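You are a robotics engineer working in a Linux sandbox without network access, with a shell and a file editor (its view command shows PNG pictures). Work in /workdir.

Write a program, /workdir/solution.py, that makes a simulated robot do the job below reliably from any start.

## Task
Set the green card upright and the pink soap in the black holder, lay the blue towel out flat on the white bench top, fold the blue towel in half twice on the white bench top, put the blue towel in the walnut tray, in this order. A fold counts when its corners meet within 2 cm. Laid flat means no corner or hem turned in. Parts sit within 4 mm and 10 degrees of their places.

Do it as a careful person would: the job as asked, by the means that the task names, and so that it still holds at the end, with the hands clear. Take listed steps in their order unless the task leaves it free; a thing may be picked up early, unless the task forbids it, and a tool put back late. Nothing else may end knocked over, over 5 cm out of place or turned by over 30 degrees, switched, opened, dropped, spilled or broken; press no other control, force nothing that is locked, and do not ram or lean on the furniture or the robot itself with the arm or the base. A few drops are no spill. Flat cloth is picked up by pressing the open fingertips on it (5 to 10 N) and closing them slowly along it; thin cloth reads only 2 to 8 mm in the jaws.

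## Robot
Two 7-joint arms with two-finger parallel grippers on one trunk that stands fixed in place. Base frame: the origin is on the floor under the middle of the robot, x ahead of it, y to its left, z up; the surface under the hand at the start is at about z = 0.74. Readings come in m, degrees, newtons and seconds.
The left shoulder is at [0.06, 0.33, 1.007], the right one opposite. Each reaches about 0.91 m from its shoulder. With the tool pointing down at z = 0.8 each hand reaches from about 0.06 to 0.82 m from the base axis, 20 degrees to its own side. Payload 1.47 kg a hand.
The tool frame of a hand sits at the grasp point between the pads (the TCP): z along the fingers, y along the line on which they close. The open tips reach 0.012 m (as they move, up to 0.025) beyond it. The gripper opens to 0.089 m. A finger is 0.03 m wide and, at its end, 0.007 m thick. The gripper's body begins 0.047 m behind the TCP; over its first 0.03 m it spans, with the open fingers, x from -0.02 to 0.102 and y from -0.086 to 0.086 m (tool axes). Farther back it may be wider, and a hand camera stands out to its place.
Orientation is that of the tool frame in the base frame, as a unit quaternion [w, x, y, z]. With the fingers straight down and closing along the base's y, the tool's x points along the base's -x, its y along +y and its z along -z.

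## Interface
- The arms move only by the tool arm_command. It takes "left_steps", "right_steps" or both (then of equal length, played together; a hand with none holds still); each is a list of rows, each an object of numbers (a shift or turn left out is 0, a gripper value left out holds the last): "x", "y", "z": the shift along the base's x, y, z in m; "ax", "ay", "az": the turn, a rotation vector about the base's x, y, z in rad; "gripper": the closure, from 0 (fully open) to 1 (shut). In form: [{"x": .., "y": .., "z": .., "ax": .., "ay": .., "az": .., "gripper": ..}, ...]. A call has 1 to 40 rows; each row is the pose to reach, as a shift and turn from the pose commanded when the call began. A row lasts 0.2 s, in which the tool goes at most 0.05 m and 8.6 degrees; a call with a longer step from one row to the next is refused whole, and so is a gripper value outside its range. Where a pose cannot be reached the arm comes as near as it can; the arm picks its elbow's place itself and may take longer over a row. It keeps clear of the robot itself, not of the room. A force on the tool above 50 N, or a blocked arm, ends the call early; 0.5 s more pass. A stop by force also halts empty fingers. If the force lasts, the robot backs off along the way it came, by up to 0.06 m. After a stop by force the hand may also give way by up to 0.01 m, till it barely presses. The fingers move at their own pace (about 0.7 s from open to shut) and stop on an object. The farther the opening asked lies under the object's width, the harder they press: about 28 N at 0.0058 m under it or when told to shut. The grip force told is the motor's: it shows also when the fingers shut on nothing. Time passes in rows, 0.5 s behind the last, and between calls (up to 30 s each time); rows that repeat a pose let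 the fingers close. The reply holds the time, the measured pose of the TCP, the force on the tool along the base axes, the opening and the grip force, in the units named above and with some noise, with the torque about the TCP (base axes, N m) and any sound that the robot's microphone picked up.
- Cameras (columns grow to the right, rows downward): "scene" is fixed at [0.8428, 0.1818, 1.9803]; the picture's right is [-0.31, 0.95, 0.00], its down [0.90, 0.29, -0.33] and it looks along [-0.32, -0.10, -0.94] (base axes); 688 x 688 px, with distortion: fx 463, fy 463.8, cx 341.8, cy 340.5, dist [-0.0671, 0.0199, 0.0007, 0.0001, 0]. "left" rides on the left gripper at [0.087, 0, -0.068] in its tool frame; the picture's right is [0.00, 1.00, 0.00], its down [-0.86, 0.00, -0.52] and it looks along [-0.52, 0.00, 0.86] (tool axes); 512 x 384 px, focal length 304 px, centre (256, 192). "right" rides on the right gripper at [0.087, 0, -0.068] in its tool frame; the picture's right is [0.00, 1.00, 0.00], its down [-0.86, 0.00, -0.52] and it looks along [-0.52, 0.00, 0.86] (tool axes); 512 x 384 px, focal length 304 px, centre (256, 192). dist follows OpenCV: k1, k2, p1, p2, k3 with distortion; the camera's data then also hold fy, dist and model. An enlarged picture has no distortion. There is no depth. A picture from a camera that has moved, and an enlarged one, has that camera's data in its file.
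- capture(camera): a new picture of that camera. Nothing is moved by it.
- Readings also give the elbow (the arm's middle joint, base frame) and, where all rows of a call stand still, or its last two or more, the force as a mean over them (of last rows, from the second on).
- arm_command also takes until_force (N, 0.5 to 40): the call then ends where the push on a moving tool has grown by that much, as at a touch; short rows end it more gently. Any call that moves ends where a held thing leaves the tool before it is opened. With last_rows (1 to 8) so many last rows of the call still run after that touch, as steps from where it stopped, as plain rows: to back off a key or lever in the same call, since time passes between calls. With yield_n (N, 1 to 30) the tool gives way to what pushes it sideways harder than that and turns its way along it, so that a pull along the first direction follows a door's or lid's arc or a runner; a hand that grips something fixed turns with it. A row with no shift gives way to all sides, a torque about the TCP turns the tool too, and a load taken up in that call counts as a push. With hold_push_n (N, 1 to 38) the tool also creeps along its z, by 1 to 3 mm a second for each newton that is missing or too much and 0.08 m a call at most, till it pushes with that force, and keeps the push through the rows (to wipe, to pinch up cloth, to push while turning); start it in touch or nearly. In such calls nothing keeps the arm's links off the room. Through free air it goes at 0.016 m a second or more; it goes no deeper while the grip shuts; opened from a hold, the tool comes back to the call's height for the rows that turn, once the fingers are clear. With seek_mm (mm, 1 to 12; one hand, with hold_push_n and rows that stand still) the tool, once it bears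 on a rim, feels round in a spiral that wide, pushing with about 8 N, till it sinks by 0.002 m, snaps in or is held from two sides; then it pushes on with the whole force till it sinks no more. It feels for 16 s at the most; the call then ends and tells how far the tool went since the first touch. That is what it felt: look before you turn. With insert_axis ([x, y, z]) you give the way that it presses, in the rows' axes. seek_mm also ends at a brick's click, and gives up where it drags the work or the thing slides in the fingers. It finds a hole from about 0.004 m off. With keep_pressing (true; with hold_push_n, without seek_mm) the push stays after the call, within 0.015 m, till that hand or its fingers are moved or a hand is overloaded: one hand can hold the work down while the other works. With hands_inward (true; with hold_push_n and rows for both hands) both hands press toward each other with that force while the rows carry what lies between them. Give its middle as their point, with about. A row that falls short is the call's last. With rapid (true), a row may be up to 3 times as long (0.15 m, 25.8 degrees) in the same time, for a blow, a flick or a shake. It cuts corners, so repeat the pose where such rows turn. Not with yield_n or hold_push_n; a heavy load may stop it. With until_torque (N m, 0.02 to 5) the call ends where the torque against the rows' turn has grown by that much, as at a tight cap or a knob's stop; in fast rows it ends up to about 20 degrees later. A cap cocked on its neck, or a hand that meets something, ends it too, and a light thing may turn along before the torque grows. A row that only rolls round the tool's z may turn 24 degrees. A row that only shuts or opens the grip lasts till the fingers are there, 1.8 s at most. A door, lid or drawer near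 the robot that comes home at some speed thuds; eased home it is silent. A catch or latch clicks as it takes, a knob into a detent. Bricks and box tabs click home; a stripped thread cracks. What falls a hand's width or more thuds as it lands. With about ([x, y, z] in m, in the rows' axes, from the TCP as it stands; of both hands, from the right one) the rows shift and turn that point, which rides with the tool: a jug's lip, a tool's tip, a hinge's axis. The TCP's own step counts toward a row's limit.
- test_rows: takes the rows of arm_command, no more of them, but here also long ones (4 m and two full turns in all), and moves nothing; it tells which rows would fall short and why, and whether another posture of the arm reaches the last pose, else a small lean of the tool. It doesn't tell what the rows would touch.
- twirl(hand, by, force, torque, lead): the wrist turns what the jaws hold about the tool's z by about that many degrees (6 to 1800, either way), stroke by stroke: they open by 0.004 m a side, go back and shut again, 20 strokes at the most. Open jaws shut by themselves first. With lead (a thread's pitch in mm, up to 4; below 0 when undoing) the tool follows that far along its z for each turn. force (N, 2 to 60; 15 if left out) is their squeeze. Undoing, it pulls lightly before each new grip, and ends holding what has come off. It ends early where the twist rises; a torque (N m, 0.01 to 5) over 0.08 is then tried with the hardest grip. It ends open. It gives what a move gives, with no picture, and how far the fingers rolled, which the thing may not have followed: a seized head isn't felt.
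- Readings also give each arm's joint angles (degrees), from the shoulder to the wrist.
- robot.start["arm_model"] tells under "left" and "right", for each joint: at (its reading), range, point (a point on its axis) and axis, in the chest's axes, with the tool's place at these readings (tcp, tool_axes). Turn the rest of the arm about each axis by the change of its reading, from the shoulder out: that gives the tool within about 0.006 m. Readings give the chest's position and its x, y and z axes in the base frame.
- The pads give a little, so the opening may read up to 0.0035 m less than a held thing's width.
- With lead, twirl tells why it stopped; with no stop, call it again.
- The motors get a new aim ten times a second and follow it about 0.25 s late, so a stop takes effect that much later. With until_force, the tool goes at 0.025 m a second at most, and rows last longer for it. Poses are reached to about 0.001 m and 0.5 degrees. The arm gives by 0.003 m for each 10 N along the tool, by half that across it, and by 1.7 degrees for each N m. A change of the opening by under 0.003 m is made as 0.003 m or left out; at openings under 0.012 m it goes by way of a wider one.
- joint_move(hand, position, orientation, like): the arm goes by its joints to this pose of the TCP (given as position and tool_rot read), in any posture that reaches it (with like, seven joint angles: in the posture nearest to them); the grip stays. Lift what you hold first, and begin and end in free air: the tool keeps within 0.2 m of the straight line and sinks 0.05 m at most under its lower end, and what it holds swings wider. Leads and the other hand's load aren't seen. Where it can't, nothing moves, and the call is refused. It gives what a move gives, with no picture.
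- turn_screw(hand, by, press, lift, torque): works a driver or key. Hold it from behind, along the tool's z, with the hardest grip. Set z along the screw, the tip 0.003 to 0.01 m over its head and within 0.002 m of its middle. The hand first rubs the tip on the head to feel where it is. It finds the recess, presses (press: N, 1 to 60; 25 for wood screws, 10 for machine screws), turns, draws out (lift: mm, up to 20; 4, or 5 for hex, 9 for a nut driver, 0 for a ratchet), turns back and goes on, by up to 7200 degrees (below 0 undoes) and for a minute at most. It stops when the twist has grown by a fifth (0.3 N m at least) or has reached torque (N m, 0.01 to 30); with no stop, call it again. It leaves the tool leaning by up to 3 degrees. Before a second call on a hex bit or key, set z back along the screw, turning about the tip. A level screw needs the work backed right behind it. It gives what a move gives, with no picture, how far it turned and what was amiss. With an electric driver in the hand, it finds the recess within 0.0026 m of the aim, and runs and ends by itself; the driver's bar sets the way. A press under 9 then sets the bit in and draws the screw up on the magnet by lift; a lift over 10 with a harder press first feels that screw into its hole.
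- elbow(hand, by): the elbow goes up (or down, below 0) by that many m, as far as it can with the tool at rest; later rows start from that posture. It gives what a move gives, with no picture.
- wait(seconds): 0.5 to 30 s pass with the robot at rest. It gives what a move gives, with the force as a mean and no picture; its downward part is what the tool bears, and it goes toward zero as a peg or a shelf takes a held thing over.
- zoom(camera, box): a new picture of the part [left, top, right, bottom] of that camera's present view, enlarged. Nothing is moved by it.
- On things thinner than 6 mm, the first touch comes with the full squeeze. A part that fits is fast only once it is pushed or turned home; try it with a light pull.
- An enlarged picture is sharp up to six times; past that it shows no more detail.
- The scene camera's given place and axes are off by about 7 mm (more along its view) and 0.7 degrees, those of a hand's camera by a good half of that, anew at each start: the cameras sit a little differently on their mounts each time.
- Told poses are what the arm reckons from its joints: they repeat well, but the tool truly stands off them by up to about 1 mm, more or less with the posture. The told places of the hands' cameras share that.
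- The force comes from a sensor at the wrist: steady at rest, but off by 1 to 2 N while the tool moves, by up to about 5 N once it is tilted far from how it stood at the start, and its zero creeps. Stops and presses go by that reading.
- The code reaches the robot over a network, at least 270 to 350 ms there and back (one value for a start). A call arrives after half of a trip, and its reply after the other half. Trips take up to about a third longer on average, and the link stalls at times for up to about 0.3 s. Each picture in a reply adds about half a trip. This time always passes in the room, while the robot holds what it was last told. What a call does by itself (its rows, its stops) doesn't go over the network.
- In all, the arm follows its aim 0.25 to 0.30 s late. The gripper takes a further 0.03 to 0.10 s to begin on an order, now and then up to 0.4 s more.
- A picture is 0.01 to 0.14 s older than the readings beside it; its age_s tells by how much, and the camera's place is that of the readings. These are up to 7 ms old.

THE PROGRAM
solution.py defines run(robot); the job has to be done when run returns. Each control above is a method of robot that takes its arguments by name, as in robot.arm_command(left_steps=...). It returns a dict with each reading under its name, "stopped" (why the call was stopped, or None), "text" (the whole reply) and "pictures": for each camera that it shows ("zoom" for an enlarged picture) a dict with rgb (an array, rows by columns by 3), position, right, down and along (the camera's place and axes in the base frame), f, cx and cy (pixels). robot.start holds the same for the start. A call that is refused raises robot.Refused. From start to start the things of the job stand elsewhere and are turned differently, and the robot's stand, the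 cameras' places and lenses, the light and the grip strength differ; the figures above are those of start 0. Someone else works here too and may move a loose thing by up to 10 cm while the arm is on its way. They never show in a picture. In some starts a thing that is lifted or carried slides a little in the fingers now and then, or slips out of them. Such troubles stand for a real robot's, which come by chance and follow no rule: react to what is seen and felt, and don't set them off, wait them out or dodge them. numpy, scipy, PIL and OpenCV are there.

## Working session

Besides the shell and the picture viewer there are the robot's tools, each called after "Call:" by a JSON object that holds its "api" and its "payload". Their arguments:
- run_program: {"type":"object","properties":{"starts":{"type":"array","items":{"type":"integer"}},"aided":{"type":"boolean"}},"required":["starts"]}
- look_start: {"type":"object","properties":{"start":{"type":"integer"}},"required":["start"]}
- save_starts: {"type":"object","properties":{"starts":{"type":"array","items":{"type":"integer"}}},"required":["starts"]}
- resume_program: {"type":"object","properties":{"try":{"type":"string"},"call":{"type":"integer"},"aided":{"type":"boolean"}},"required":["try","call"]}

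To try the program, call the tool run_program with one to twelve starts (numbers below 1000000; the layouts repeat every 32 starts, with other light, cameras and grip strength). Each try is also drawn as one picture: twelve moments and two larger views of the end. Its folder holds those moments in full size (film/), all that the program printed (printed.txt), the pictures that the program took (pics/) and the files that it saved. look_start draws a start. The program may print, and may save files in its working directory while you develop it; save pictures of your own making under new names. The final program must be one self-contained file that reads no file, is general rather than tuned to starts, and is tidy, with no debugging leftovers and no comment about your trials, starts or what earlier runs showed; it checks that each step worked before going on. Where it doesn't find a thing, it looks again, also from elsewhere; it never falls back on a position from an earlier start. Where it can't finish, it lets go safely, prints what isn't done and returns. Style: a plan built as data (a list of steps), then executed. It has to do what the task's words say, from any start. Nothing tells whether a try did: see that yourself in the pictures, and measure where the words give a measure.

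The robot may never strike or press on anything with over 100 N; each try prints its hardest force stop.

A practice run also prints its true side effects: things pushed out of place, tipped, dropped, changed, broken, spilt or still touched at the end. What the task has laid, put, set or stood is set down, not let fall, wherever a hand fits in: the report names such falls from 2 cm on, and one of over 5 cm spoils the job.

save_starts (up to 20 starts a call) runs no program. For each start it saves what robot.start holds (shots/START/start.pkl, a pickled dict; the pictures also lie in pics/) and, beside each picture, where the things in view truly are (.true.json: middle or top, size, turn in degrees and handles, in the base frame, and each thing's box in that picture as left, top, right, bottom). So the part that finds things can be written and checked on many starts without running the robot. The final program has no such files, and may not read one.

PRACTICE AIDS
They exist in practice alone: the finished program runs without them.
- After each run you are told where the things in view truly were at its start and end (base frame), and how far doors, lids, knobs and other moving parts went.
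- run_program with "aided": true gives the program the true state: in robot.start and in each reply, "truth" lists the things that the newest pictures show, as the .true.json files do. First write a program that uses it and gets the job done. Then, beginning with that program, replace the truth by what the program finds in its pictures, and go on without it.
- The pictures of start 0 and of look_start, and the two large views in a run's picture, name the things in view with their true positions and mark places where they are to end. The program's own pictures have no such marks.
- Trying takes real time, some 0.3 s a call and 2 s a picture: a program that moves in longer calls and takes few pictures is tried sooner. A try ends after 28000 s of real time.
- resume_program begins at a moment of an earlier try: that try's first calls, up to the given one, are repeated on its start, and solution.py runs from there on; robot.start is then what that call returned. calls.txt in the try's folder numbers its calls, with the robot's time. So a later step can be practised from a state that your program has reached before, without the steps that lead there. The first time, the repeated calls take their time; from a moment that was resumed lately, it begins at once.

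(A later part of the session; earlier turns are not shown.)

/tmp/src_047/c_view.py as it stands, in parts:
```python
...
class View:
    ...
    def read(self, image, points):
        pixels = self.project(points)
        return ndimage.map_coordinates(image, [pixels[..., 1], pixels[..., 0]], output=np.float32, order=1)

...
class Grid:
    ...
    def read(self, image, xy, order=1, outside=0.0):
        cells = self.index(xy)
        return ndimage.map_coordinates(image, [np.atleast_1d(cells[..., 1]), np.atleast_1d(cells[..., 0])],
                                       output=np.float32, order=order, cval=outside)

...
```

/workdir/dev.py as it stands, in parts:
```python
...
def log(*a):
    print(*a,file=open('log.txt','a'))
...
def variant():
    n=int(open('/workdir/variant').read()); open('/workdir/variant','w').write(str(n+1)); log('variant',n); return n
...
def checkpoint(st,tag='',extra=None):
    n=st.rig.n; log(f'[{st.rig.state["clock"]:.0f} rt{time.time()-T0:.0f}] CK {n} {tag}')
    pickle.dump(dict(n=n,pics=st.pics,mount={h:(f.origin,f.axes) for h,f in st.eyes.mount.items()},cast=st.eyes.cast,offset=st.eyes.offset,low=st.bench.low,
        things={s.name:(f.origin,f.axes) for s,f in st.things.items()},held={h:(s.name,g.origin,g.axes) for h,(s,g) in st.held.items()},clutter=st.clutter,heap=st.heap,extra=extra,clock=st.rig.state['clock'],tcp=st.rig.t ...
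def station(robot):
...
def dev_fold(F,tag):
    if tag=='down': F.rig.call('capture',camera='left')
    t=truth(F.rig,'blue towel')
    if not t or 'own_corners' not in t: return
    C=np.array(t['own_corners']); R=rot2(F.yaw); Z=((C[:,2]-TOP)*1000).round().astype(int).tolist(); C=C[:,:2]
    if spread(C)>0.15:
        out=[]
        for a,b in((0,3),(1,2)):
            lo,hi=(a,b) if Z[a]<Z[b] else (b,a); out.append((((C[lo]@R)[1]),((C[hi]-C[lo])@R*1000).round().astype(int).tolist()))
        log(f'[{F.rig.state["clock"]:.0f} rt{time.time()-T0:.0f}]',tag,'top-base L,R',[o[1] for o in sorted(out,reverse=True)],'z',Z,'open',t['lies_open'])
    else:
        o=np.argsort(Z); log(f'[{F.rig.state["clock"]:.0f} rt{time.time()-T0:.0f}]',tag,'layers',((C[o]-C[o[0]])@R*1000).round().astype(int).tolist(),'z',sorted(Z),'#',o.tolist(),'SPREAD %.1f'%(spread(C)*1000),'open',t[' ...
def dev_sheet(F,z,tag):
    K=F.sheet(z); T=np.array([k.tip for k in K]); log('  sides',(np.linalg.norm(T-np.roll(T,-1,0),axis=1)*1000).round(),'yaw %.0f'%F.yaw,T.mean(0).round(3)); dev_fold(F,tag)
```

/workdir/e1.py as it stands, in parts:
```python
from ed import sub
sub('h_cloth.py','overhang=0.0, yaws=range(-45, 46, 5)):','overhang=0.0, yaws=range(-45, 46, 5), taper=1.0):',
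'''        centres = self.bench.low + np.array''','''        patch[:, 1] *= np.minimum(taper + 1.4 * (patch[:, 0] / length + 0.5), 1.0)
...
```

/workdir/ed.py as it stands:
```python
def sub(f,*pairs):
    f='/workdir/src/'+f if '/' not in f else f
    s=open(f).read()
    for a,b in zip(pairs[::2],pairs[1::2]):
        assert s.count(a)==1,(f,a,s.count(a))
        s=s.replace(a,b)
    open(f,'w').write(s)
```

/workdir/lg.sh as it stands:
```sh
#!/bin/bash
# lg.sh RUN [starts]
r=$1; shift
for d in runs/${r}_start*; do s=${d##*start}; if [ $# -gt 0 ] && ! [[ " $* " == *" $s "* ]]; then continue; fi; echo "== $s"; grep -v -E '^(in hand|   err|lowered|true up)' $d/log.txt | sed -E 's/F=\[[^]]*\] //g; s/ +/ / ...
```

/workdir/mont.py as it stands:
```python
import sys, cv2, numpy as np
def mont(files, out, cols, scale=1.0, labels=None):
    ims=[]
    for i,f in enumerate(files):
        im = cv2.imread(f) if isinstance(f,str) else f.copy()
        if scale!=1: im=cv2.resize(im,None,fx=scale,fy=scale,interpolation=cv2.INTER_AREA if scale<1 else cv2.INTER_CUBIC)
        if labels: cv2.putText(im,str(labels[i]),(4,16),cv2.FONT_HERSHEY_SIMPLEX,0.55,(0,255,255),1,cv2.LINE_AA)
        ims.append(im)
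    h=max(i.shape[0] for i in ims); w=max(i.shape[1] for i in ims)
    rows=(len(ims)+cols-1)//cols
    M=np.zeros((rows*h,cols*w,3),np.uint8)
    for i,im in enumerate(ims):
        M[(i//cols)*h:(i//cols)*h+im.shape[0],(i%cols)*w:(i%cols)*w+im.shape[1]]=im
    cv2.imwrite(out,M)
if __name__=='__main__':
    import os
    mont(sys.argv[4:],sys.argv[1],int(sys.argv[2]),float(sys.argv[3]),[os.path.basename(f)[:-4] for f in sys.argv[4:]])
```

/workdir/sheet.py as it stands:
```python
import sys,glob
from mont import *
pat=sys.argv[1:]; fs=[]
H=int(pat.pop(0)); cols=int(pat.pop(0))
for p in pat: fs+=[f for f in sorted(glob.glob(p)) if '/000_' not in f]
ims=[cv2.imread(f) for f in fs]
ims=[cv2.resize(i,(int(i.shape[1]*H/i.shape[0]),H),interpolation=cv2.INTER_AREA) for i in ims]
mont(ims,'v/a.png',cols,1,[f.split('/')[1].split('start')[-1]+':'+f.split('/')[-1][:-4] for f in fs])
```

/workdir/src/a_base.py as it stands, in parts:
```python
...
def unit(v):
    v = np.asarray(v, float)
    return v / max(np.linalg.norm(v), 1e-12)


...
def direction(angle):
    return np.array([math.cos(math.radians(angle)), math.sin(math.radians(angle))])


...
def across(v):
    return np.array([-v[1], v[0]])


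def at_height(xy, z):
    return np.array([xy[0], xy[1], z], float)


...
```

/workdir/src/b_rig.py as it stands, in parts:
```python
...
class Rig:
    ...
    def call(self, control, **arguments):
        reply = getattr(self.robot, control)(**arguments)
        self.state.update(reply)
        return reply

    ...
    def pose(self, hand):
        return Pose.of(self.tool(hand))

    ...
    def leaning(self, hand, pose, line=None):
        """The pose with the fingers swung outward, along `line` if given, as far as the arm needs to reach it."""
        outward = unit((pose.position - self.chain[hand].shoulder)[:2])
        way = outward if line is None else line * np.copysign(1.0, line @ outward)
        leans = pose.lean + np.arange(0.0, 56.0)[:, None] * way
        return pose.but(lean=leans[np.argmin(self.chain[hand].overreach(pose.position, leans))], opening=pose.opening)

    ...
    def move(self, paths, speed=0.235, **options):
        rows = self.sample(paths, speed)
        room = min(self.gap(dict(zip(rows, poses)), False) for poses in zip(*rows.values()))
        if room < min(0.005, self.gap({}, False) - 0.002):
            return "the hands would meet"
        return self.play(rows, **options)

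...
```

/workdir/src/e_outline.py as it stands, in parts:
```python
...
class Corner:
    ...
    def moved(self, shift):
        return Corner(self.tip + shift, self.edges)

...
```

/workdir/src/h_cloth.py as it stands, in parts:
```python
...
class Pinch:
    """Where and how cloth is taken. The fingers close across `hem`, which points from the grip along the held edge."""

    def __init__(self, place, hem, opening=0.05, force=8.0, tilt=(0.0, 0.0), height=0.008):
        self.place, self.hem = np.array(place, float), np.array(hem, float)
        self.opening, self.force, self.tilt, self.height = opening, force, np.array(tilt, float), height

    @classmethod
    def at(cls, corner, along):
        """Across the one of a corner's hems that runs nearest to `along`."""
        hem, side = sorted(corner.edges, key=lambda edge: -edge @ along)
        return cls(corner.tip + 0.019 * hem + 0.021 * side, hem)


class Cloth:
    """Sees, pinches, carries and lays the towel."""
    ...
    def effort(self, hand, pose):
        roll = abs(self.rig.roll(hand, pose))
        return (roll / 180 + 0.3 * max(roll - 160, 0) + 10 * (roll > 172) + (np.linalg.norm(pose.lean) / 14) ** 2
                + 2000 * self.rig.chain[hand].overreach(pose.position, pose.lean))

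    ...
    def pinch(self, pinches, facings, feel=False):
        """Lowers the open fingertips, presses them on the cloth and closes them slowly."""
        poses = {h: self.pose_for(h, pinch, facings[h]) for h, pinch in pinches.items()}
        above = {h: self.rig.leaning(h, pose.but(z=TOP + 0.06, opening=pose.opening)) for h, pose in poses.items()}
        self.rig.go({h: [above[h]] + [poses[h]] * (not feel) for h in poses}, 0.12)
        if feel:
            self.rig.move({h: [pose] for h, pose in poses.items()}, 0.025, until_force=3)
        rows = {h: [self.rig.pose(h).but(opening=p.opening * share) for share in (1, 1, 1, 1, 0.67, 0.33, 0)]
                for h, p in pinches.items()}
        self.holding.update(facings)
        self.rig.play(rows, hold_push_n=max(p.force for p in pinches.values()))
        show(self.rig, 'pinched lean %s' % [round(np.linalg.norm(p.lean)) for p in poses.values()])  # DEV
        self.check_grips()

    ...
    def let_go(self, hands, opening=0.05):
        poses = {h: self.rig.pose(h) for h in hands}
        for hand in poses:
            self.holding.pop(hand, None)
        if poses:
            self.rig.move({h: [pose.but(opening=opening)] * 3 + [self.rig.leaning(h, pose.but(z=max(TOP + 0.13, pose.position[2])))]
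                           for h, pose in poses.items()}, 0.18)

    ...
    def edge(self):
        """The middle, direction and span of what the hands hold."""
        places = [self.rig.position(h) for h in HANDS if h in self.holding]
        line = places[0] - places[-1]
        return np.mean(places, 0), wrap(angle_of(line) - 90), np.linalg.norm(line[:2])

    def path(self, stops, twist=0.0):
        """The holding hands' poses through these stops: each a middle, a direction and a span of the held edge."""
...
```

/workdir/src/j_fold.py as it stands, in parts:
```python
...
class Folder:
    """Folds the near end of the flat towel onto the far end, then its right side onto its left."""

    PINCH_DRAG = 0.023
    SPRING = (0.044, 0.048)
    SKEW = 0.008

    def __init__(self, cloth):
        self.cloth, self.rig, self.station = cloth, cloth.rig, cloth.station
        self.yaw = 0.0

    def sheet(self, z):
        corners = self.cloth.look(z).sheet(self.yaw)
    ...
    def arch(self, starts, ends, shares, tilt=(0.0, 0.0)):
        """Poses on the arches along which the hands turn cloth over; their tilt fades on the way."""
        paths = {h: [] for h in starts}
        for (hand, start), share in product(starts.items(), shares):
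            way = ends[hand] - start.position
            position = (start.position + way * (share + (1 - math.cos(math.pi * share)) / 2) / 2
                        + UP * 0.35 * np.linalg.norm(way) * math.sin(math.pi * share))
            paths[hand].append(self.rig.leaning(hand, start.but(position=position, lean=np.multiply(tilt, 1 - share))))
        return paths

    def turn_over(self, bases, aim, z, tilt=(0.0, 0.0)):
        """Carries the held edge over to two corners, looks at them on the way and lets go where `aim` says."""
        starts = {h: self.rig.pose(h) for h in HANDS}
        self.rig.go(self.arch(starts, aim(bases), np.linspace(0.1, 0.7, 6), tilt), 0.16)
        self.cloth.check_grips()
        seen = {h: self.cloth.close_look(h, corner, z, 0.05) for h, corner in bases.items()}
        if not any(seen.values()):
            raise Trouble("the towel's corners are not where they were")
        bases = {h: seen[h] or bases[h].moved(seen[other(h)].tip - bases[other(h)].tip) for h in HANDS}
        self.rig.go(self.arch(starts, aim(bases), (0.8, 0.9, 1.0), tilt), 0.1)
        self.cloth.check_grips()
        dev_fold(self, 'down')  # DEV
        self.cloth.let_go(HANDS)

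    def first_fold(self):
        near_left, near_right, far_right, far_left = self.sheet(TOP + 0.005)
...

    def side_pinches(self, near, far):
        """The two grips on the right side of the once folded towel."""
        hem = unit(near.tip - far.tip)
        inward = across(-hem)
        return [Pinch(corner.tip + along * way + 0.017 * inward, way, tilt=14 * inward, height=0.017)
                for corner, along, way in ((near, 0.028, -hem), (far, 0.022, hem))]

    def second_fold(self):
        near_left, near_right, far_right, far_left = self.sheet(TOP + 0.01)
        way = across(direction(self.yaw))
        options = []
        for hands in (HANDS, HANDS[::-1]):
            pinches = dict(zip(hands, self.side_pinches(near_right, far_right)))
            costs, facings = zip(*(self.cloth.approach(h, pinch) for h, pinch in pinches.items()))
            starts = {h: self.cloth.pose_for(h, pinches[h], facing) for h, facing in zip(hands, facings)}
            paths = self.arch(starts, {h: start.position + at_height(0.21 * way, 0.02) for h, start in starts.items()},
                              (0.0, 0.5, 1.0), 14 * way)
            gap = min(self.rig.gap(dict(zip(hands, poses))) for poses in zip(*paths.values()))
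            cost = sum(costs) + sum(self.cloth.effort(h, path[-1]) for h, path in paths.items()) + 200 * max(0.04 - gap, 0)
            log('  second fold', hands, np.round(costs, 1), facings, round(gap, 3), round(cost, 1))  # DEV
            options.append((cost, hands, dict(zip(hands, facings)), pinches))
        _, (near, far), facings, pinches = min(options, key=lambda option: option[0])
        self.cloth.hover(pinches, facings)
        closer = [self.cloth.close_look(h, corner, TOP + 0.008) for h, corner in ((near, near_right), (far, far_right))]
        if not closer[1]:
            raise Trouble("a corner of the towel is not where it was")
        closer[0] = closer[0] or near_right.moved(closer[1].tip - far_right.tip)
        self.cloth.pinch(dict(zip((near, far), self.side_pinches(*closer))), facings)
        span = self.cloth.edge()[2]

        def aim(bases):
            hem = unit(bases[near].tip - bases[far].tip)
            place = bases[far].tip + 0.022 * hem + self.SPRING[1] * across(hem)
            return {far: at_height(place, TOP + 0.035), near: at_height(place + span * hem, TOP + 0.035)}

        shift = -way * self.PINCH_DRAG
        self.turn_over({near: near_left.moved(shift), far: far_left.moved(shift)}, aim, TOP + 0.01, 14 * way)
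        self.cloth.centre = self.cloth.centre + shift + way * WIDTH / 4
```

```bash
cd /workdir; cut -c1-700 runs/052_start57/log.txt
```

```text
y -0.2 gap [np.float64(0.12), np.float64(0.08), np.float64(0.05), np.float64(0.02), np.float64(0.0), np.float64(-0.02)] left hand would fall short: row 1, 2, 3, 4, 5, 6 (row 1: the arm is stretched; short by 0.079 m and 0.0 degrees; no clear posture reaches the last pose from here; it does with the tool turned by [-21.0, -21.0, 0.0] degrees about the base axes)
y -0.1 gap [np.float64(0.03), np.float64(0.006), np.float64(-0.014), np.float64(-0.031), np.float64(-0.043), np.float64(-0.057)] right hand would fall short: row 5, 6 (row 5: the arm would meet the other arm; short by 0.014 m and 0.0 degrees; another posture of the arm reaches the last pose)
y 0 gap [np.float64(0.01), np.float64(-0.014), np.float64(-0.028), np.float64(-0.045), np.float64(-0.052), np.float64(-0.067)] right hand would fall short: row 5, 6 (row 5: the arm would meet the other arm; short by 0.021 m and 0.0 degrees; another posture of the arm reaches the last pose)
y 0.1 gap [np.float64(-0.017), np.float64(-0.036), np.float64(-0.045), np.float64(-0.062), np.float64(-0.067), np.float64(-0.077)] right hand would fall short: row 4, 5, 6 (row 4: the arm would meet the other arm; short by 0.015 m and 0.0 degrees; another posture of the arm reaches the last pose)
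y 0.2 gap [np.float64(-0.045), np.float64(-0.058), np.float64(-0.067), np.float64(-0.08), np.float64(-0.084), np.float64(-0.088)] right hand would fall short: row 4, 5, 6 (row 4: the arm would meet the other arm; short by 0.018 m and 0.0 degrees; no clear posture reaches the last pose from here; it does with the tool turned by [15.0, -3.0, 0.0] degrees about the base axes)
-0.1 0.36 gap 0.030 miss [np.float64(0.05), np.float64(0.02)] None [ 27.8  54.7  25.7  44.6 -20.8  83.9  45.8] [  35.   -14.7    2.2  139.6    0.9   55.1 -141.4] [0.5 0.3 1.3] [ 0.   0.  -0.1]
-0.1 0.4 gap 0.006 miss [np.float64(0.05), np.float64(0.03)] None [ 27.8  54.5  25.8  45.6 -20.8  83.2  46. ] [  33.6   -8.5    0.3  133.3    0.3   55.2 -144.4] [0.  0.7 0.1] [0.  0.  0.1]
-0.1 0.43 gap -0.014 miss [np.float64(0.02), np.float64(0.04)] None [ 27.8  54.4  25.8  45.3 -20.7  83.5  45.8] [  32.6   -3.4   -0.6  128.2   -0.3   55.5 -145.8] [-0.3 -0.3  0.5] [-0.1  0.   0.1]
-0.1 0.45 gap -0.026 miss [np.float64(0.02), np.float64(0.04)] None [ 27.7  54.5  25.7  45.5 -20.7  83.3  45.8] [  31.8   -0.4   -1.3  124.6    0.3   55.8 -147.7] [0.  0.  0.4] [-0.3 -0.1  0. ]
0.0 0.36 gap 0.010 miss [np.float64(0.04), np.float64(0.01)] None [ 11.1  37.4  29.7  76.1 -18.3  71.1  41.3] [  38.8   -1.6    8.8  126.     0.4   55.5 -130.6] [-0.2 -0.5  0.5] [ 0.  -0.1 -0.2]
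0.0 0.4 gap -0.014 miss [np.float64(0.07), np.float64(0.03)] None [ 11.6  37.9  29.2  75.1 -19.   71.7  41.5] [  36.9    3.2    7.3  120.3   -0.2   56.5 -133.9] [-0.1  0.2  0.5] [0.  0.  0.1]
0.0 0.43 gap -0.028 miss [np.float64(0.02), np.float64(0.03)] None [ 11.2  37.6  29.5  75.7 -18.3  71.4  41.3] [  35.6    7.6    6.4  114.9   -1.3   57.6 -135.3] [-0.5  0.   0.3] [-0.3  0.1 -0.1]
0.0 0.45 gap -0.041 miss [np.float64(0.06), np.float64(0.03)] None [ 11.3  37.6  29.4  75.7 -18.3  71.4  41.8] [  34.6    9.9    5.9  112.    -1.    58.  -137. ] [-0.5  0.2 -0.1] [ 0.   0.  -0.4]
0.1 0.36 gap -0.017 miss [np.float64(0.03), np.float64(0.05)] None [ -0.2  27.4  29.1  90.8 -14.3  65.4  32.1] [  42.2   12.8   13.9  108.7   -3.5   58.7 -120.3] [-0.3  0.2  0.1] [0.  0.2 0.1]
0.1 0.4 gap -0.036 miss [np.float64(0.02), np.float64(0.04)] None [ -0.5  27.   29.1  91.6 -14.1  65.   32. ] [  40.2   17.3   12.8  102.4   -4.3   60.6 -123.7] [-0.1 -0.2  0.7] [-0.2  0.  -0.1]
0.1 0.43 gap -0.045 miss [np.float64(0.04), np.float64(0.04)] None [ -0.4  27.2  29.1  91.1 -14.2  65.3  31.6] [  39.    21.3   12.1   96.7   -5.    62.9 -125.3] [0.  0.4 0.8] [0. 0. 0.]
0.1 0.45 gap -0.057 miss [np.float64(0.06), np.float64(0.05)] None [ -6.4  29.5  37.1  90.5 -18.6  66.7  34.7] [  37.9   23.4   11.7   93.5   -4.8   63.6 -127.1] [-0.3  0.   0.4] [0.2 0.1 0. ]
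0.18 0.36 gap -0.040 miss [np.float64(0.02), np.float64(0.03)] None [-15.7  22.9  36.5  99.1 -15.2  62.9  25.7] [  48.4   25.8   13.7   90.4   -6.5   64.4 -114.3] [-0.1  0.4  0.3] [-0.3  0.   0.1]
0.18 0.4 gap -0.054 miss [np.float64(0.02), np.float64(0.04)] None [-15.5  23.2  36.5  98.6 -15.3  63.2  25.8] [  46.7   30.6   13.    82.9   -7.3   67.4 -117.2] [-0.2  0.   0.7] [-0.7  0.3  0.3]
0.18 0.43 gap -0.063 miss [np.float64(0.02), np.float64(0.03)] None [-15.5  23.2  36.5  98.6 -15.3  63.2  25.8] [  45.2   34.4   12.5   76.8   -7.6   69.8 -119.8] [-0.3  0.   0.7] [-0.8  0.5  0.1]
0.18 0.45 gap -0.071 miss [np.float64(0.02), np.float64(0.06)] None [-35.   34.8  63.6  97.5 -33.4  68.9  37.2] [  44.1   37.1   12.2   72.7   -7.5   70.9 -121.6] [-0.4  0.2  0.3] [-0.1  0.   0. ]
```

```bash
cd /workdir; python3 - <<'E'
from ed import sub
sub('j_fold.py',
"lean=np.multiply(tilt, 1 - share))))","lean=start.lean - np.multiply(tilt, share))))",
'''    def side_pinches(self, near, far):
        """The two grips on the right side of the once folded towel."""
        hem = unit(near.tip - far.tip)
        inward = across(-hem)
        return [Pinch(corner.tip + along * way + 0.017 * inward, way, tilt=14 * inward, height=0.017)
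                for corner, along, way in ((near, 0.028, -hem), (far, 0.022, hem))]
''','''    def side_pinches(self, near, far, lean):
        """The two grips on the right side of the once folded towel; the near hand leans away from the far one."""
        hem = unit(near.tip - far.tip)
        inward = across(-hem)
        return [Pinch(near.tip - 0.028 * hem + 0.017 * inward, -hem, tilt=14 * inward - lean * hem, height=0.017),
                Pinch(far.tip + 0.022 * hem + 0.017 * inward, hem, tilt=14 * inward, height=0.017)]
''',
'''        for hands in (HANDS, HANDS[::-1]):
            pinches = dict(zip(hands, self.side_pinches(near_right, far_right)))''','''        for hands, lean in product((HANDS, HANDS[::-1]), range(0, 37, 6)):
            pinches = dict(zip(hands, self.side_pinches(near_right, far_right, lean)))''',
'''            gap = min(self.rig.gap(dict(zip(hands, poses))) for poses in zip(*paths.values()))
            cost = sum(costs) + sum(self.cloth.effort(h, path[-1]) for h, path in paths.items()) + 200 * max(0.04 - gap, 0)
            log('  second fold', hands, np.round(costs, 1), facings, round(gap, 3), round(cost, 1))  # DEV
            options.append((cost, hands, dict(zip(hands, facings)), pinches))
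        _, (near, far), facings, pinches = min(options, key=lambda option: option[0])
''','''            stages = [dict(zip(hands, poses)) for poses in zip(*paths.values())]
            stages.append({h: self.rig.leaning(h, start.but(z=TOP + 0.13)) for h, start in starts.items()})
            cost = (sum(costs) + sum(self.cloth.effort(h, path[-1]) for h, path in paths.items())
                    + 600 * max(0.035 - min(self.rig.gap(stage, False) for stage in stages), 0)
                    + 40 * max(-min(self.rig.gap(stage) for stage in stages), 0))
            options.append((cost, hands, lean, dict(zip(hands, facings)), pinches))
        _, (near, far), lean, facings, pinches = min(options, key=lambda option: option[0])
        log('  second fold', round(_, 1), near, far, lean, facings)  # DEV
''',
"self.side_pinches(*closer))","self.side_pinches(*closer, lean))",
"SPRING = (0.044, 0.048)","SPRING = (0.040, 0.048)")
E
cat > solution.py <<'E'
exec(open('/workdir/dev.py').read())
def run(robot):
    try:
        st,fresh=station(robot); c=Cloth(st); F=Folder(c)
        F.second_fold(); dev_sheet(F,TOP+0.02,'FOLD2'); checkpoint(st,'fold2')
    except Exception: log(traceback.format_exc())
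E
```

```text
(no output)
```

Call:
{"api": "resume_program", "payload": {"try": "051_start57", "call": 110, "aided": true}}

```text
start 57: the program ran to its end; ended at 292 s after 18 calls; force stops 0; side effects: none; picture: runs/053_start57/film.png
truly, at the start (base frame, m): black holder middle [0.454, 0.364, 0.755], turned 7.0 degrees; green card middle [0.608, 0.286, 0.783], turned -75.0 degrees; pink soap middle [0.418, 0.2, 0.749], turned -164.0 degrees; blue towel middle [0.457, 0.03, 0.761], its own corners [[0.387, 0.034, 0.743], [0.47, -0.077, 0.743], [0.591, 0.126, 0.743], [0.344, 0.035, 0.766]], 28% lying open; white bench top top [0.629, 0.0, 0.74], turned -90.0 degrees; tray top [0.563, -0.332, 0.745], turned -75.0 degrees; cream card middle [0.648, 0.297, 0.783], turned -75.0 degrees; oak card rack middle [0.649, 0.297, 0.751], turned -75.0 degrees; red card middle [0.689, 0.309, 0.783], turned -75.0 degrees; walnut tray middle [0.563, -0.332, 0.752], turned -75.0 degrees
truly, at the end (base frame, m): black holder middle [0.454, 0.364, 0.755], turned 7.0 degrees; green card middle [0.45, 0.398, 0.791], turned 7.0 degrees; pink soap middle [0.456, 0.346, 0.765], turned -173.0 degrees; blue towel middle [0.502, 0.093, 0.752], its own corners [[0.605, 0.171, 0.749], [0.6, 0.171, 0.755], [0.606, 0.13, 0.759], [0.615, 0.162, 0.743]], 28% lying open; white bench top top [0.629, 0.0, 0.74], turned -90.0 degrees; tray top [0.563, -0.332, 0.745], turned -75.0 degrees; walnut tray middle [0.563, -0.332, 0.752], turned -75.0 degrees
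```

```bash
cd /workdir; W=220 ./lg.sh 053
```

```text
== 57
resumed /workdir/runs/051_start57/ck_110.pkl
[249 rt78] look 112 area 0.51 open 0.52 | 0.4 #2 d217 | 3.1 #2 d5 | 3.4 #0 d212
 second fold 6.4 left right 0 {'left': 180, 'right': 180}
 close 115 left doubt 0.2 moved [-7. 3.] #2 d222.3
 close 116 right doubt 3.0 moved [0. 1.] #2 d1.1
[271.0 rt110] pinched lean [14, 14] l: p=[ 0.425 -0.106 0.745] o=0.014 r: p=[ 0.599 -0.107 0.746] o=0.007
 close 120 left doubt 6.4 moved [-11. 20.] #0 d214.3
 close 121 right doubt 5.8 moved [-6. 28.] #0 d3.1
[278 rt136] down layers [[0, 0], [-10, 9], [-11, -38], [-15, -37]] z [3, 10, 36, 52] # [3, 0, 2, 1] SPREAD 47.0 open 0.29 top 0.793
[292 rt153] look 128 area 0.26 open 0.28 | 0.1 #2 d241 | 0.1 #2 d121
 sides [139. 216. 153. 209.] yaw 1 [0.502 0.084]
[292 rt153] FOLD2 layers [[0, 0], [-10, 9], [-15, 9], [-10, -32]] z [3, 9, 15, 19] # [3, 0, 1, 2] SPREAD 41.4 open 0.28 top 0.785
[292 rt153] CK 128 fold2
```

```bash
cd /workdir; ls runs/053_start57/pics; python3 sheet.py 330 4 'runs/053_start57/pics/*.png'
```

```text
140_zoom.json
140_zoom.png
141_scene.json
141_scene.png
142_zoom.json
142_zoom.png
145_zoom.json
145_zoom.png
146_zoom.json
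146_zoom.png
151_zoom.json
151_zoom.png
152_zoom.json
152_zoom.png
155_left.json
155_left.png
160_zoom.json
160_zoom.png
```

View /workdir/v/a.png

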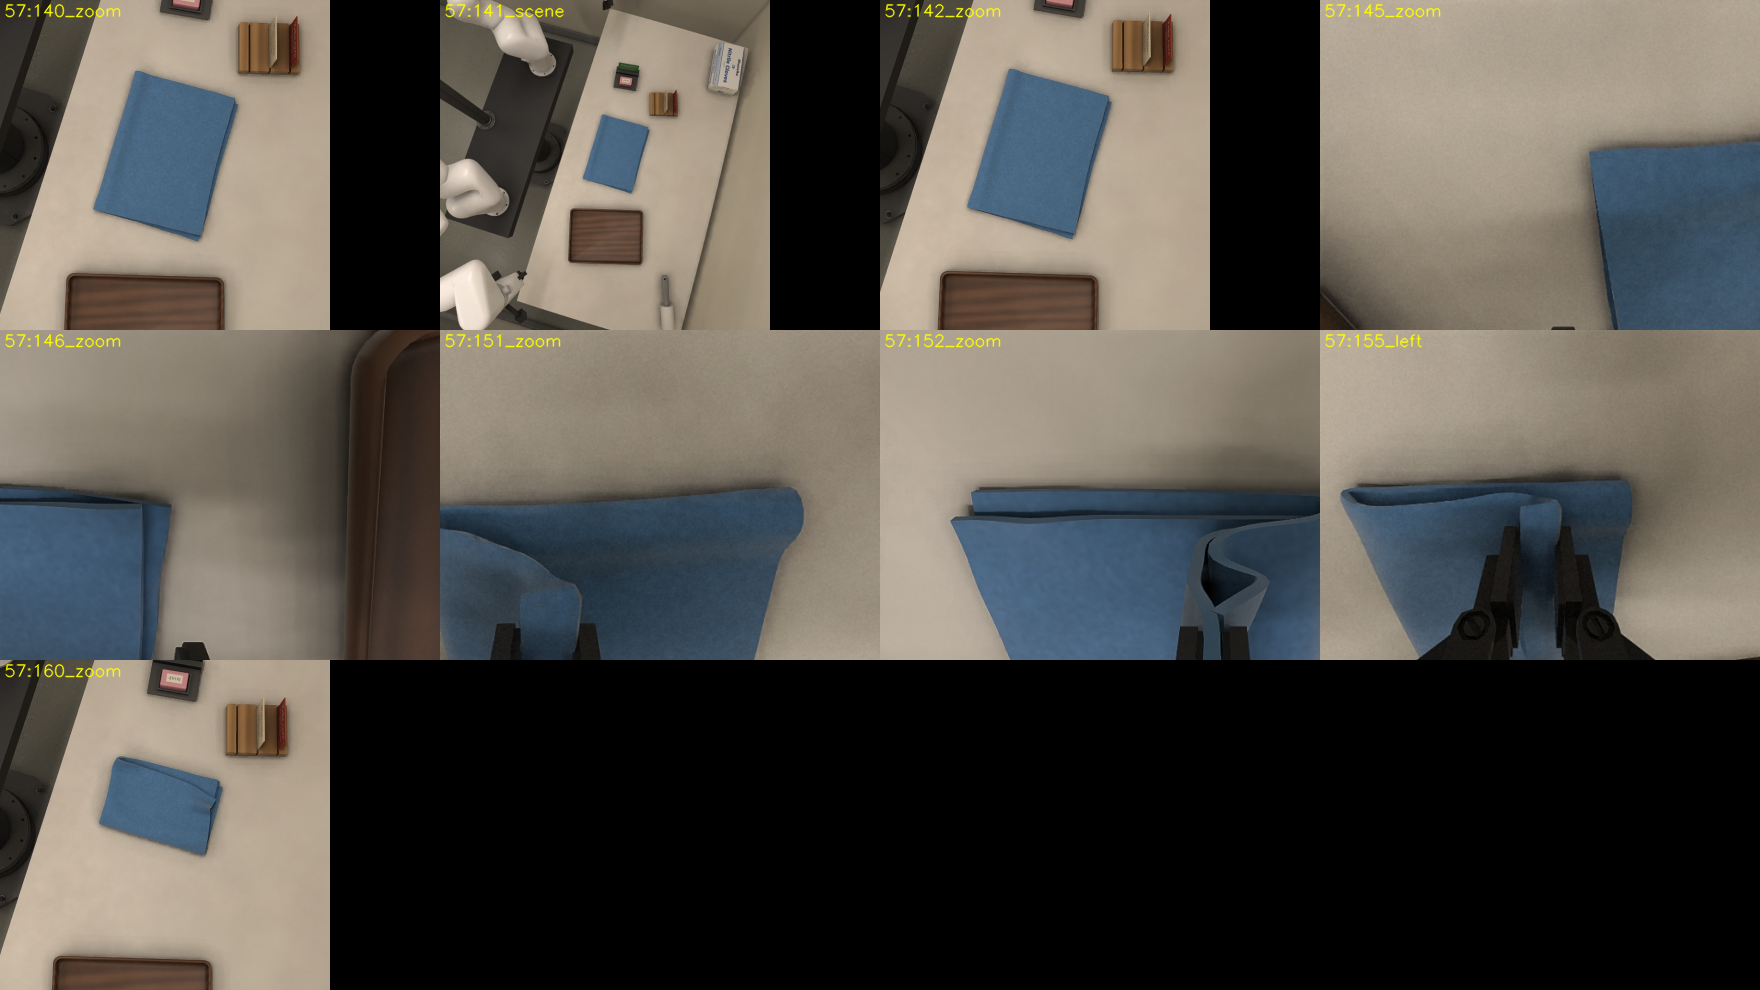

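```bash
cd /workdir; ls runs | sed 's/_start.*//' | uniq -c | tr '\n' ' '; for r in $(ls -d runs/0[1-3]*); do if grep -q "offs(" $r/solution.py 2>/dev/null; then echo $r; fi; done
```

```text
      1 002       1 004       1 005       3 006       2 007       1 008       1 009       1 010       1 011       1 012       1 013       1 014       1 015       1 016       1 017       1 018       1 019       1 020       1 021       1 022       1 023       1 024       1 025       1 026       1 027       1 028       1 029       1 030       1 031       1 032       1 033       1 034       1 035       1 036       1 037       1 038       4 039       3 040       3 041      12 042       4 043       4 044       4 045       4 046       4 047       4 048       1 049       1 050       1 051       1 052       1 053 runs/029_start15
runs/030_start15
runs/031_start15
runs/032_start15
runs/033_start15
runs/034_start15
runs/035_start15
runs/036_start15
runs/037_start15
runs/038_start15
```

```bash
cd /workdir; for r in 028 031 033 034; do echo "=== $r"; cat runs/${r}_start15/solution.py; grep -v corners runs/${r}_start15/log.txt | sed -E 's/F=\[[^]]*\] //g; s/ +/ /g' | cut -c1-190 | head -24; done
```

```text
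=== 028
exec(open('/workdir/dev.py').read())
def run(robot):
    rig=Rig(robot); rig.call('capture',camera='scene'); C=tc(rig)[:,:2]
    v=variant(); h='right'
    ctr=np.array([0.357,-0.098]); TC=np.array([0.525,-0.443]); rot=14+2
    R=lambda a: np.array([[np.cos(np.radians(a)),-np.sin(np.radians(a))],[np.sin(np.radians(a)),np.cos(np.radians(a))]])
    if v==0: edge,d,op,tilt,gap,L=np.array([0.357,-0.026]),direction(-92),0.065,14,0.005,0.145
    if v==1: edge,d,op,tilt,gap,L=np.array([0.247,-0.09]),direction(-2),0.065,14,0.005,0.22
    if v==2: edge,d,op,tilt,gap,L=ctr-direction(-92)*0.035,direction(-92),0.07,0,0.0,0.0
    p=at_height(edge+d*(op/2-gap),0.765); P=Pose(p,near_heading(rig,h,p,angle_of(d)+90),d*tilt)
    rig.move({h:[P.but(z=0.85,opening=op),P]}); press_close(rig,{h:P},10,op)
    g=rig.position(h)[:2]; dst=TC+R(rot)@(g-ctr); d2=R(rot)@d; hd=P.heading+rot
    rig.move({h:[P.but(z=0.79+max(L,0.06),lean=(0,0))]},speed=0.15); show(rig,'lifted'); look(rig,0.2)
    if L:
        top=dst+d2*(L-0.03+0.01)
        rig.move({h:[Pose(at_height(top,0.79+L),hd)]},speed=0.15)
        H=L-0.03
        rig.move({h:[Pose(at_height(top,0.75+H),hd)]+[Pose(at_height(top-d2*(H+0.01)*s,0.762+(H-0.012)*(1-s)),hd,d2*tilt*s) for s in (0.25,0.5,0.75,1)]},speed=0.12)
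    else:
        rig.move({h:[Pose(at_height(dst,0.85),hd),Pose(at_height(dst,0.765),hd)]},speed=0.12)
    show(rig,'down'); look(rig,0.2)
    rig.move({h:[rig.pose(h).but(opening=0.03),rig.pose(h).but(opening=0.05),rig.pose(h).but(z=0.88)]},speed=0.2); show(rig,'released')
    rig.move({'right':[Pose([0.25,-0.62,0.95],hd)]})
    log('spread',spread(look(rig,0.18)))
variant 2
[146.6 rt28] pinched l: p=[0.4 0.3 0.95] o=0.0405 r: p=[ 0.36 -0.096 0.754] o=0.0192
[148.3 rt36] lifted l: p=[0.4 0.3 0.95] o=0.0405 r: p=[ 0.353 -0.101 0.845] o=0.0188
[154.6 rt63] down l: p=[0.4 0.3 0.95] o=0.0405 r: p=[ 0.53 -0.439 0.769] o=0.0168
[158.2 rt78] released l: p=[0.4 0.3 0.95] o=0.0405 r: p=[ 0.528 -0.439 0.877] o=0.05
spread 0.042
=== 031
exec(open('/workdir/dev.py').read())
def run(robot):
    rig=Rig(robot); rig.call('capture',camera='scene'); o0=offs(rig,0)
    v=variant(); h='right'
    ctr=np.array([0.357,-0.098]); TC=np.array([0.525,-0.443]); rot=14+2
    if v==0: edge,d,op,tilt,gap,L=np.array([0.405,-0.185]),direction(90),0.07,14,0.004,0.19
    if v==1: edge,d,op,tilt,gap,L=np.array([0.464,-0.125]),direction(180),0.06,14,0.004,0.235
    if v==2: edge,d,op,tilt,gap,L=np.array([0.41,-0.16]),direction(90),0.06,0,0.0,0.18
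    if v==3: edge,d,op,tilt,gap,L=np.array([0.463,-0.18]),direction(135),0.075,14,0.0,0.25
    p=at_height(edge+d*(op/2-gap),0.768); P=Pose(p,near_heading(rig,h,p,angle_of(d)+90),d*tilt)
    rig.move({h:[P.but(z=0.85,opening=op),P]}); Q=rig.pose(h); w=0.016; D=at_height(d,0)
    rig.play({h:[Q]*6+[Q.but(opening=op-(op-w)*s,shift=D*(op-w)*s/2) for s in np.linspace(0,1,9)[1:]]+[Q.but(opening=0,shift=D*(op-w)/2)]},hold_push_n=10); show(rig,'pinched')
    g=rig.position(h)[:2]; dst=TC+rot2(rot)@(g-ctr); d2=rot2(rot)@d; hd=P.heading+rot
    m=unit(ctr-g); m2=rot2(rot)@m; H=L-0.055
    rig.move({h:[P.but(position=at_height(g+m*H*0.8,0.79+H),lean=(0,0))]},speed=0.15); look(rig,0.2)
    top=dst+m2*(H+0.005)
    rig.move({h:[Pose(at_height(top,0.79+H),hd),Pose(at_height(top,0.75+H),hd)]+[Pose(at_height(top-m2*(H+0.005)*s,0.762+(H-0.012)*(1-s)),hd,d2*tilt*s) for s in (0.25,0.5,0.75,1)]},speed=0.12)
    show(rig,'down'); Q=rig.pose(h); D=at_height(d2,0)
    rig.move({h:[Q.but(opening=w+(op-w)*s,shift=-D*(op-w)*s/2) for s in (0.2,0.4,0.6,0.8,1)]+[Q.but(z=0.88,shift=-D*(op-w)/2)]},speed=0.2)
    rig.move({'right':[Pose([0.25,-0.62,0.95],hd)]})
    look(rig,0.18); o1=offs(rig,rot); log('change',(o1-o0).round(0).tolist())
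 offs [[6, 7], [3, 1], [-8, -22], [-1, 13]] ang -4 spread 0.0352 open 0.28 top 0.778 centre [0.359, -0.096, 0.753]
variant 2
[146.1 rt25] pinched l: p=[0.4 0.3 0.95] o=0.0405 r: p=[ 0.413 -0.108 0.754] o=0.0164
[155.8 rt71] down l: p=[0.4 0.3 0.95] o=0.0405 r: p=[ 0.583 -0.437 0.767] o=0.0144
 offs [[-1, 24], [9, -13], [-4, -24], [-4, 13]] ang 14 spread 0.0479 open 0.24 top 0.786 centre [0.521, -0.429, 0.762]
change [[-7.0, 16.0], [6.0, -14.0], [4.0, -3.0], [-3.0, 0.0]]
=== 033
exec(open('/workdir/dev.py').read())
def run(robot):
    rig=Rig(robot); rig.call('capture',camera='scene'); C=tc(rig)[:,:2]
    F,op,tilt,gap,short,zend,peak,endlean=8,0.05,14,0.008,0.045,0.775,0.35,0
    d=unit(C[1]-C[0]); e=across(d) # toward crease
    src={'left':C[0]+e*0.025,'right':C[0]+e*0.195}; W=np.linalg.norm(C[0]-C[1])
    P={h:Pose(at_height(s+d*(op/2-gap),0.757),angle_of(e)+(180 if h=='left' else 0),d*tilt) for h,s in src.items()}
    rig.move({'left':[Pose([0.5,0.25,0.9],0,opening=op)],'right':[Pose([0.27,-0.1,0.9],180,opening=op)]})
    rig.move({h:[p.but(z=0.85),p] for h,p in P.items()}); show(rig,'above')
    apinch(rig,P,d,op,0.007,F)
    way={}
    for h,p in P.items():
        pts,ts=arc(rig.position(h)[:2],src[h]+d*(W-short),0.745,zend,peak)
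        way[h]=[p.but(position=q,lean=d*(tilt*(1-t)+endlean*t)) for q,t in zip(pts,ts)]
    rig.move(way,speed=0.15); show(rig,'over'); rig.call('capture',camera='left'); rig.call('capture',camera='right'); tc(rig)
    rig.move({h:[rig.pose(h).but(opening=0.04),rig.pose(h).but(z=0.88)] for h in P},speed=0.2); show(rig,'released')
    rig.move({'left':[Pose([0.4,0.4,0.95],0)],'right':[Pose([0.27,-0.42,0.95],135)]})
    look(rig,0.15); offs(rig,0); log(truth(rig,'blue towel'))
[117.5 rt14] above l: p=[ 0.441 -0.15 0.757] o=0.0504 r: p=[ 0.271 -0.142 0.757] o=0.05
[121.7 rt28] pinched l: p=[ 0.443 -0.126 0.745] o=0.0071 r: p=[ 0.274 -0.115 0.744] o=0.0144
[125.5 rt45] over l: p=[0.452 0.083 0.77 ] o=0.0069 r: p=[0.282 0.089 0.773] o=0.014
[128.7 rt55] released l: p=[0.452 0.083 0.88 ] o=0.04 r: p=[0.281 0.087 0.88 ] o=0.04
 offs [[5, -12], [7, 0], [-6, 1], [-6, 11]] ang -2 spread 0.0255 open 0.26 top 0.786 centre [0.368, 0.065, 0.752]
=== 034
exec(open('/workdir/dev.py').read())
def run(robot):
    rig=Rig(robot); rig.call('capture',camera='scene'); o0=offs(rig,0)
    v=variant(); h='right'
    op,tilt,gap,F,zc,zend=[(0.06,14,0.008,8,0.785,0.772),(0.06,14,0.008,8,0.83,0.772),(0.05,20,0.008,5,0.785,0.772)][v]
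    ctr=np.array([0.367,0.063]); TC=np.array([0.525,-0.443]); rot=14+2
    edge,d=np.array([0.367,-0.009]),direction(88)
    p=at_height(edge+d*(op/2-gap),0.768); P=Pose(p,near_heading(rig,h,p,angle_of(d)+90),d*tilt)
    rig.move({h:[P.but(z=0.85,opening=op),P]}); w=0.018
    apinch(rig,{h:P},d,op,w,F)
    g=rig.position(h)[:2]; dst=TC+rot2(rot)@(g-ctr); d2=rot2(rot)@d; hd=P.heading+rot
    mid=dst+d2*0.26
    rig.move({h:[P.but(position=at_height(g-d*0.03,0.765)),Pose(at_height(mid,zc),hd,d2*tilt),Pose(at_height(dst+d2*0.08,zc),hd,d2*tilt)]},speed=0.12); rig.call('capture',camera=h); offs(rig,rot)
    rig.move({h:[Pose(at_height(dst,zend),hd,d2*tilt)]},speed=0.1)
    show(rig,'down'); Q=rig.pose(h); D=at_height(d2,0);  rig.call('capture',camera=h); offs(rig,rot)
    rig.move({h:[Q.but(opening=w+(op-w)*s,shift=-D*(op-w)*s/2) for s in (0.33,0.67,1)]+[Q.but(z=0.88,shift=-D*(op-w)/2)]},speed=0.2)
    rig.move({'right':[Pose([0.25,-0.62,0.95],hd)]})
    look(rig,0.18); o1=offs(rig,rot); log('change',(o1-o0).round(0).tolist())
 offs [[5, -12], [7, 0], [-6, 1], [-6, 11]] ang -2 spread 0.0255 open 0.26 top 0.786 centre [0.368, 0.065, 0.752]
variant 0
[142.7 rt87] pinched l: p=[0.4 0.4 0.95] o=0.04 r: p=[0.371 0.041 0.752] o=0.0183
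 offs [[6, -12], [7, 0], [-5, 1], [-8, 10]] ang 14 spread 0.0262 open 0.21 top 0.811 centre [0.503, -0.358, 0.766]
[149.9 rt123] down l: p=[0.4 0.4 0.95] o=0.04 r: p=[ 0.535 -0.463 0.772] o=0.0168
 offs [[6, -12], [8, 1], [-6, 1], [-8, 10]] ang 13 spread 0.0255 open 0.22 top 0.804 centre [0.525, -0.434, 0.764]
 offs [[7, -12], [7, 1], [-5, 1], [-8, 10]] ang 13 spread 0.0269 open 0.24 top 0.794 centre [0.526, -0.436, 0.762]
change [[1.0, -0.0], [-0.0, 1.0], [1.0, 0.0], [-2.0, -1.0]]
```

```bash
cd /workdir; ls runs/033_start15/pics; python3 sheet.py 384 3 'runs/053_start57/pics/152_zoom.png' 'runs/053_start57/pics/160_zoom.png'  'runs/033_start15/pics/*.png'
```

```text
067_scene.json
067_scene.png
068_scene.json
068_scene.png
076_left.json
076_left.png
077_right.json
077_right.png
081_zoom.json
081_zoom.png
```

View /workdir/v/a.png

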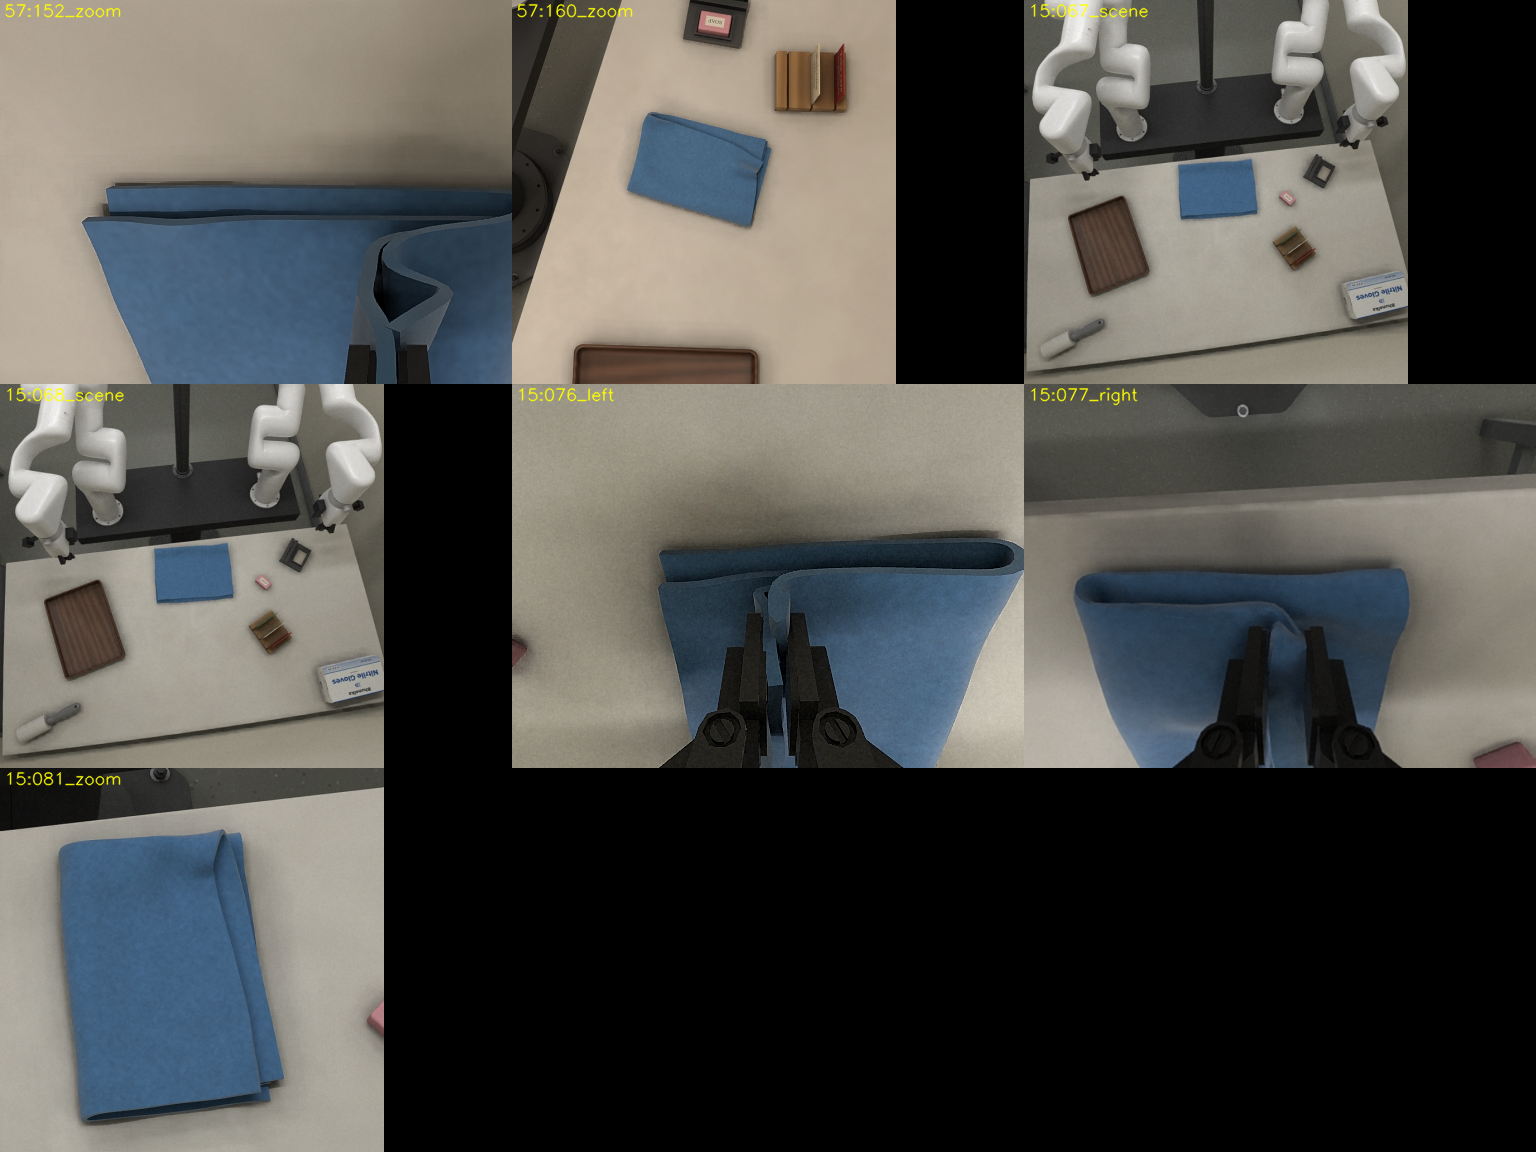

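```bash
cd /workdir; python3 - <<'E'
from ed import sub
sub('h_cloth.py',
'''    """Where and how cloth is taken. The fingers close across `hem`, which points from the grip along the held edge."""

    def __init__(self, place, hem, opening=0.05, force=8.0, tilt=(0.0, 0.0), height=0.008):
        self.place, self.hem = np.array(place, float), np.array(hem, float)
        self.opening, self.force, self.tilt, self.height = opening, force, np.array(tilt, float), height
''','''    """Where and how cloth is taken. The fingers close across `hem`, which points from the grip along the held edge.

    The hand shifts by `sweep` while they close, so that one finger can stand still."""

    def __init__(self, place, hem, opening=0.05, force=8.0, tilt=(0.0, 0.0), height=0.008, sweep=(0.0, 0.0)):
        self.place, self.hem, self.tilt, self.sweep = (np.array(v, float) for v in (place, hem, tilt, sweep))
        self.opening, self.force, self.height = opening, force, height
''',
'''        rows = {h: [self.rig.pose(h).but(opening=p.opening * share) for share in (1, 1, 1, 1, 0.67, 0.33, 0)]
                for h, p in pinches.items()}
''','''        shares = np.r_[np.zeros(4), np.linspace(0, 1, 10 if any(p.sweep.any() for p in pinches.values()) else 4)[1:]]
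        rows = {h: [self.rig.pose(h).but(at_height(p.sweep * min(1.1 * share, 1), 0.0), opening=p.opening * (1 - share))
                    for share in shares] for h, p in pinches.items()}
''')
sub('j_fold.py',
'''        return [Pinch(near.tip - 0.028 * hem + 0.017 * inward, -hem, tilt=14 * inward - lean * hem, height=0.017),
                Pinch(far.tip + 0.022 * hem + 0.017 * inward, hem, tilt=14 * inward, height=0.017)]
''','''        how = dict(height=0.017, sweep=X['sweep'] * inward, opening=X['op'], force=X['F'])
        return [Pinch(near.tip - 0.028 * hem + X['inset'] * inward, -hem, tilt=X['tilt'] * inward - lean * hem, **how),
                Pinch(far.tip + 0.022 * hem + X['inset'] * inward, hem, tilt=X['tilt'] * inward, **how)]
''',
'''        self.cloth.let_go(HANDS)

    def first_fold''','''        if z > TOP + 0.007 and X['comb']:
            way = at_height(across(direction(self.yaw)), 0.0)
            self.rig.move({h: [self.rig.pose(h).but(way * a + UP * b, opening=o) for a, b, o in X['comb']] for h in HANDS}, 0.06)
        self.cloth.let_go(HANDS)

    def first_fold''',
"shift = -way * self.PINCH_DRAG\n        self.turn_over({near: near_left.moved(shift), far: far_left.moved(shift)}, aim, TOP + 0.01, 14 * way)",
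"shift = way * 0.005\n        self.turn_over({near: near_left.moved(shift), far: far_left.moved(shift)}, aim, TOP + 0.01, (X['tilt'] - X['end']) * way)",
"self.SPRING[1] * across(hem)","X['short'] * across(hem)",
"{far: at_height(place, TOP + 0.035), near: at_height(place + span * hem, TOP + 0.035)}","{far: at_height(place, TOP + X['z']), near: at_height(place + span * hem, TOP + X['z'])}")
sub('/workdir/dev.py',"if tag=='down': F.rig.call('capture',camera='left')","if tag=='down': [F.rig.call('capture',camera=h) for h in HANDS]")
E
cat >> dev.py <<'E'
X=dict(sweep=0.021,op=0.05,F=8,inset=0.017,tilt=14,end=0,short=0.048,z=0.035,comb=None)
def vary(V):
    v=V[variant()%len(V)]; X.update(v); log(v)
E
cat > solution.py <<'E'
exec(open('/workdir/dev.py').read())
COMB=[(0,0,0.03),(0.01,0,0.04),(0.06,0.004,0.04)]
def run(robot):
    vary([{},dict(sweep=0,comb=COMB),dict(comb=COMB),dict(end=-20,short=0.05,z=0.03,comb=[(0,0,0.02),(0.02,0.01,0.02),(0.05,0.015,0.02)])])
    try:
        st,fresh=station(robot); c=Cloth(st); F=Folder(c)
        F.second_fold(); dev_sheet(F,TOP+0.02,'FOLD2'); checkpoint(st,'fold2')
    except Exception: log(traceback.format_exc())
E
echo 0 > variant
```

```text
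(no output)
```

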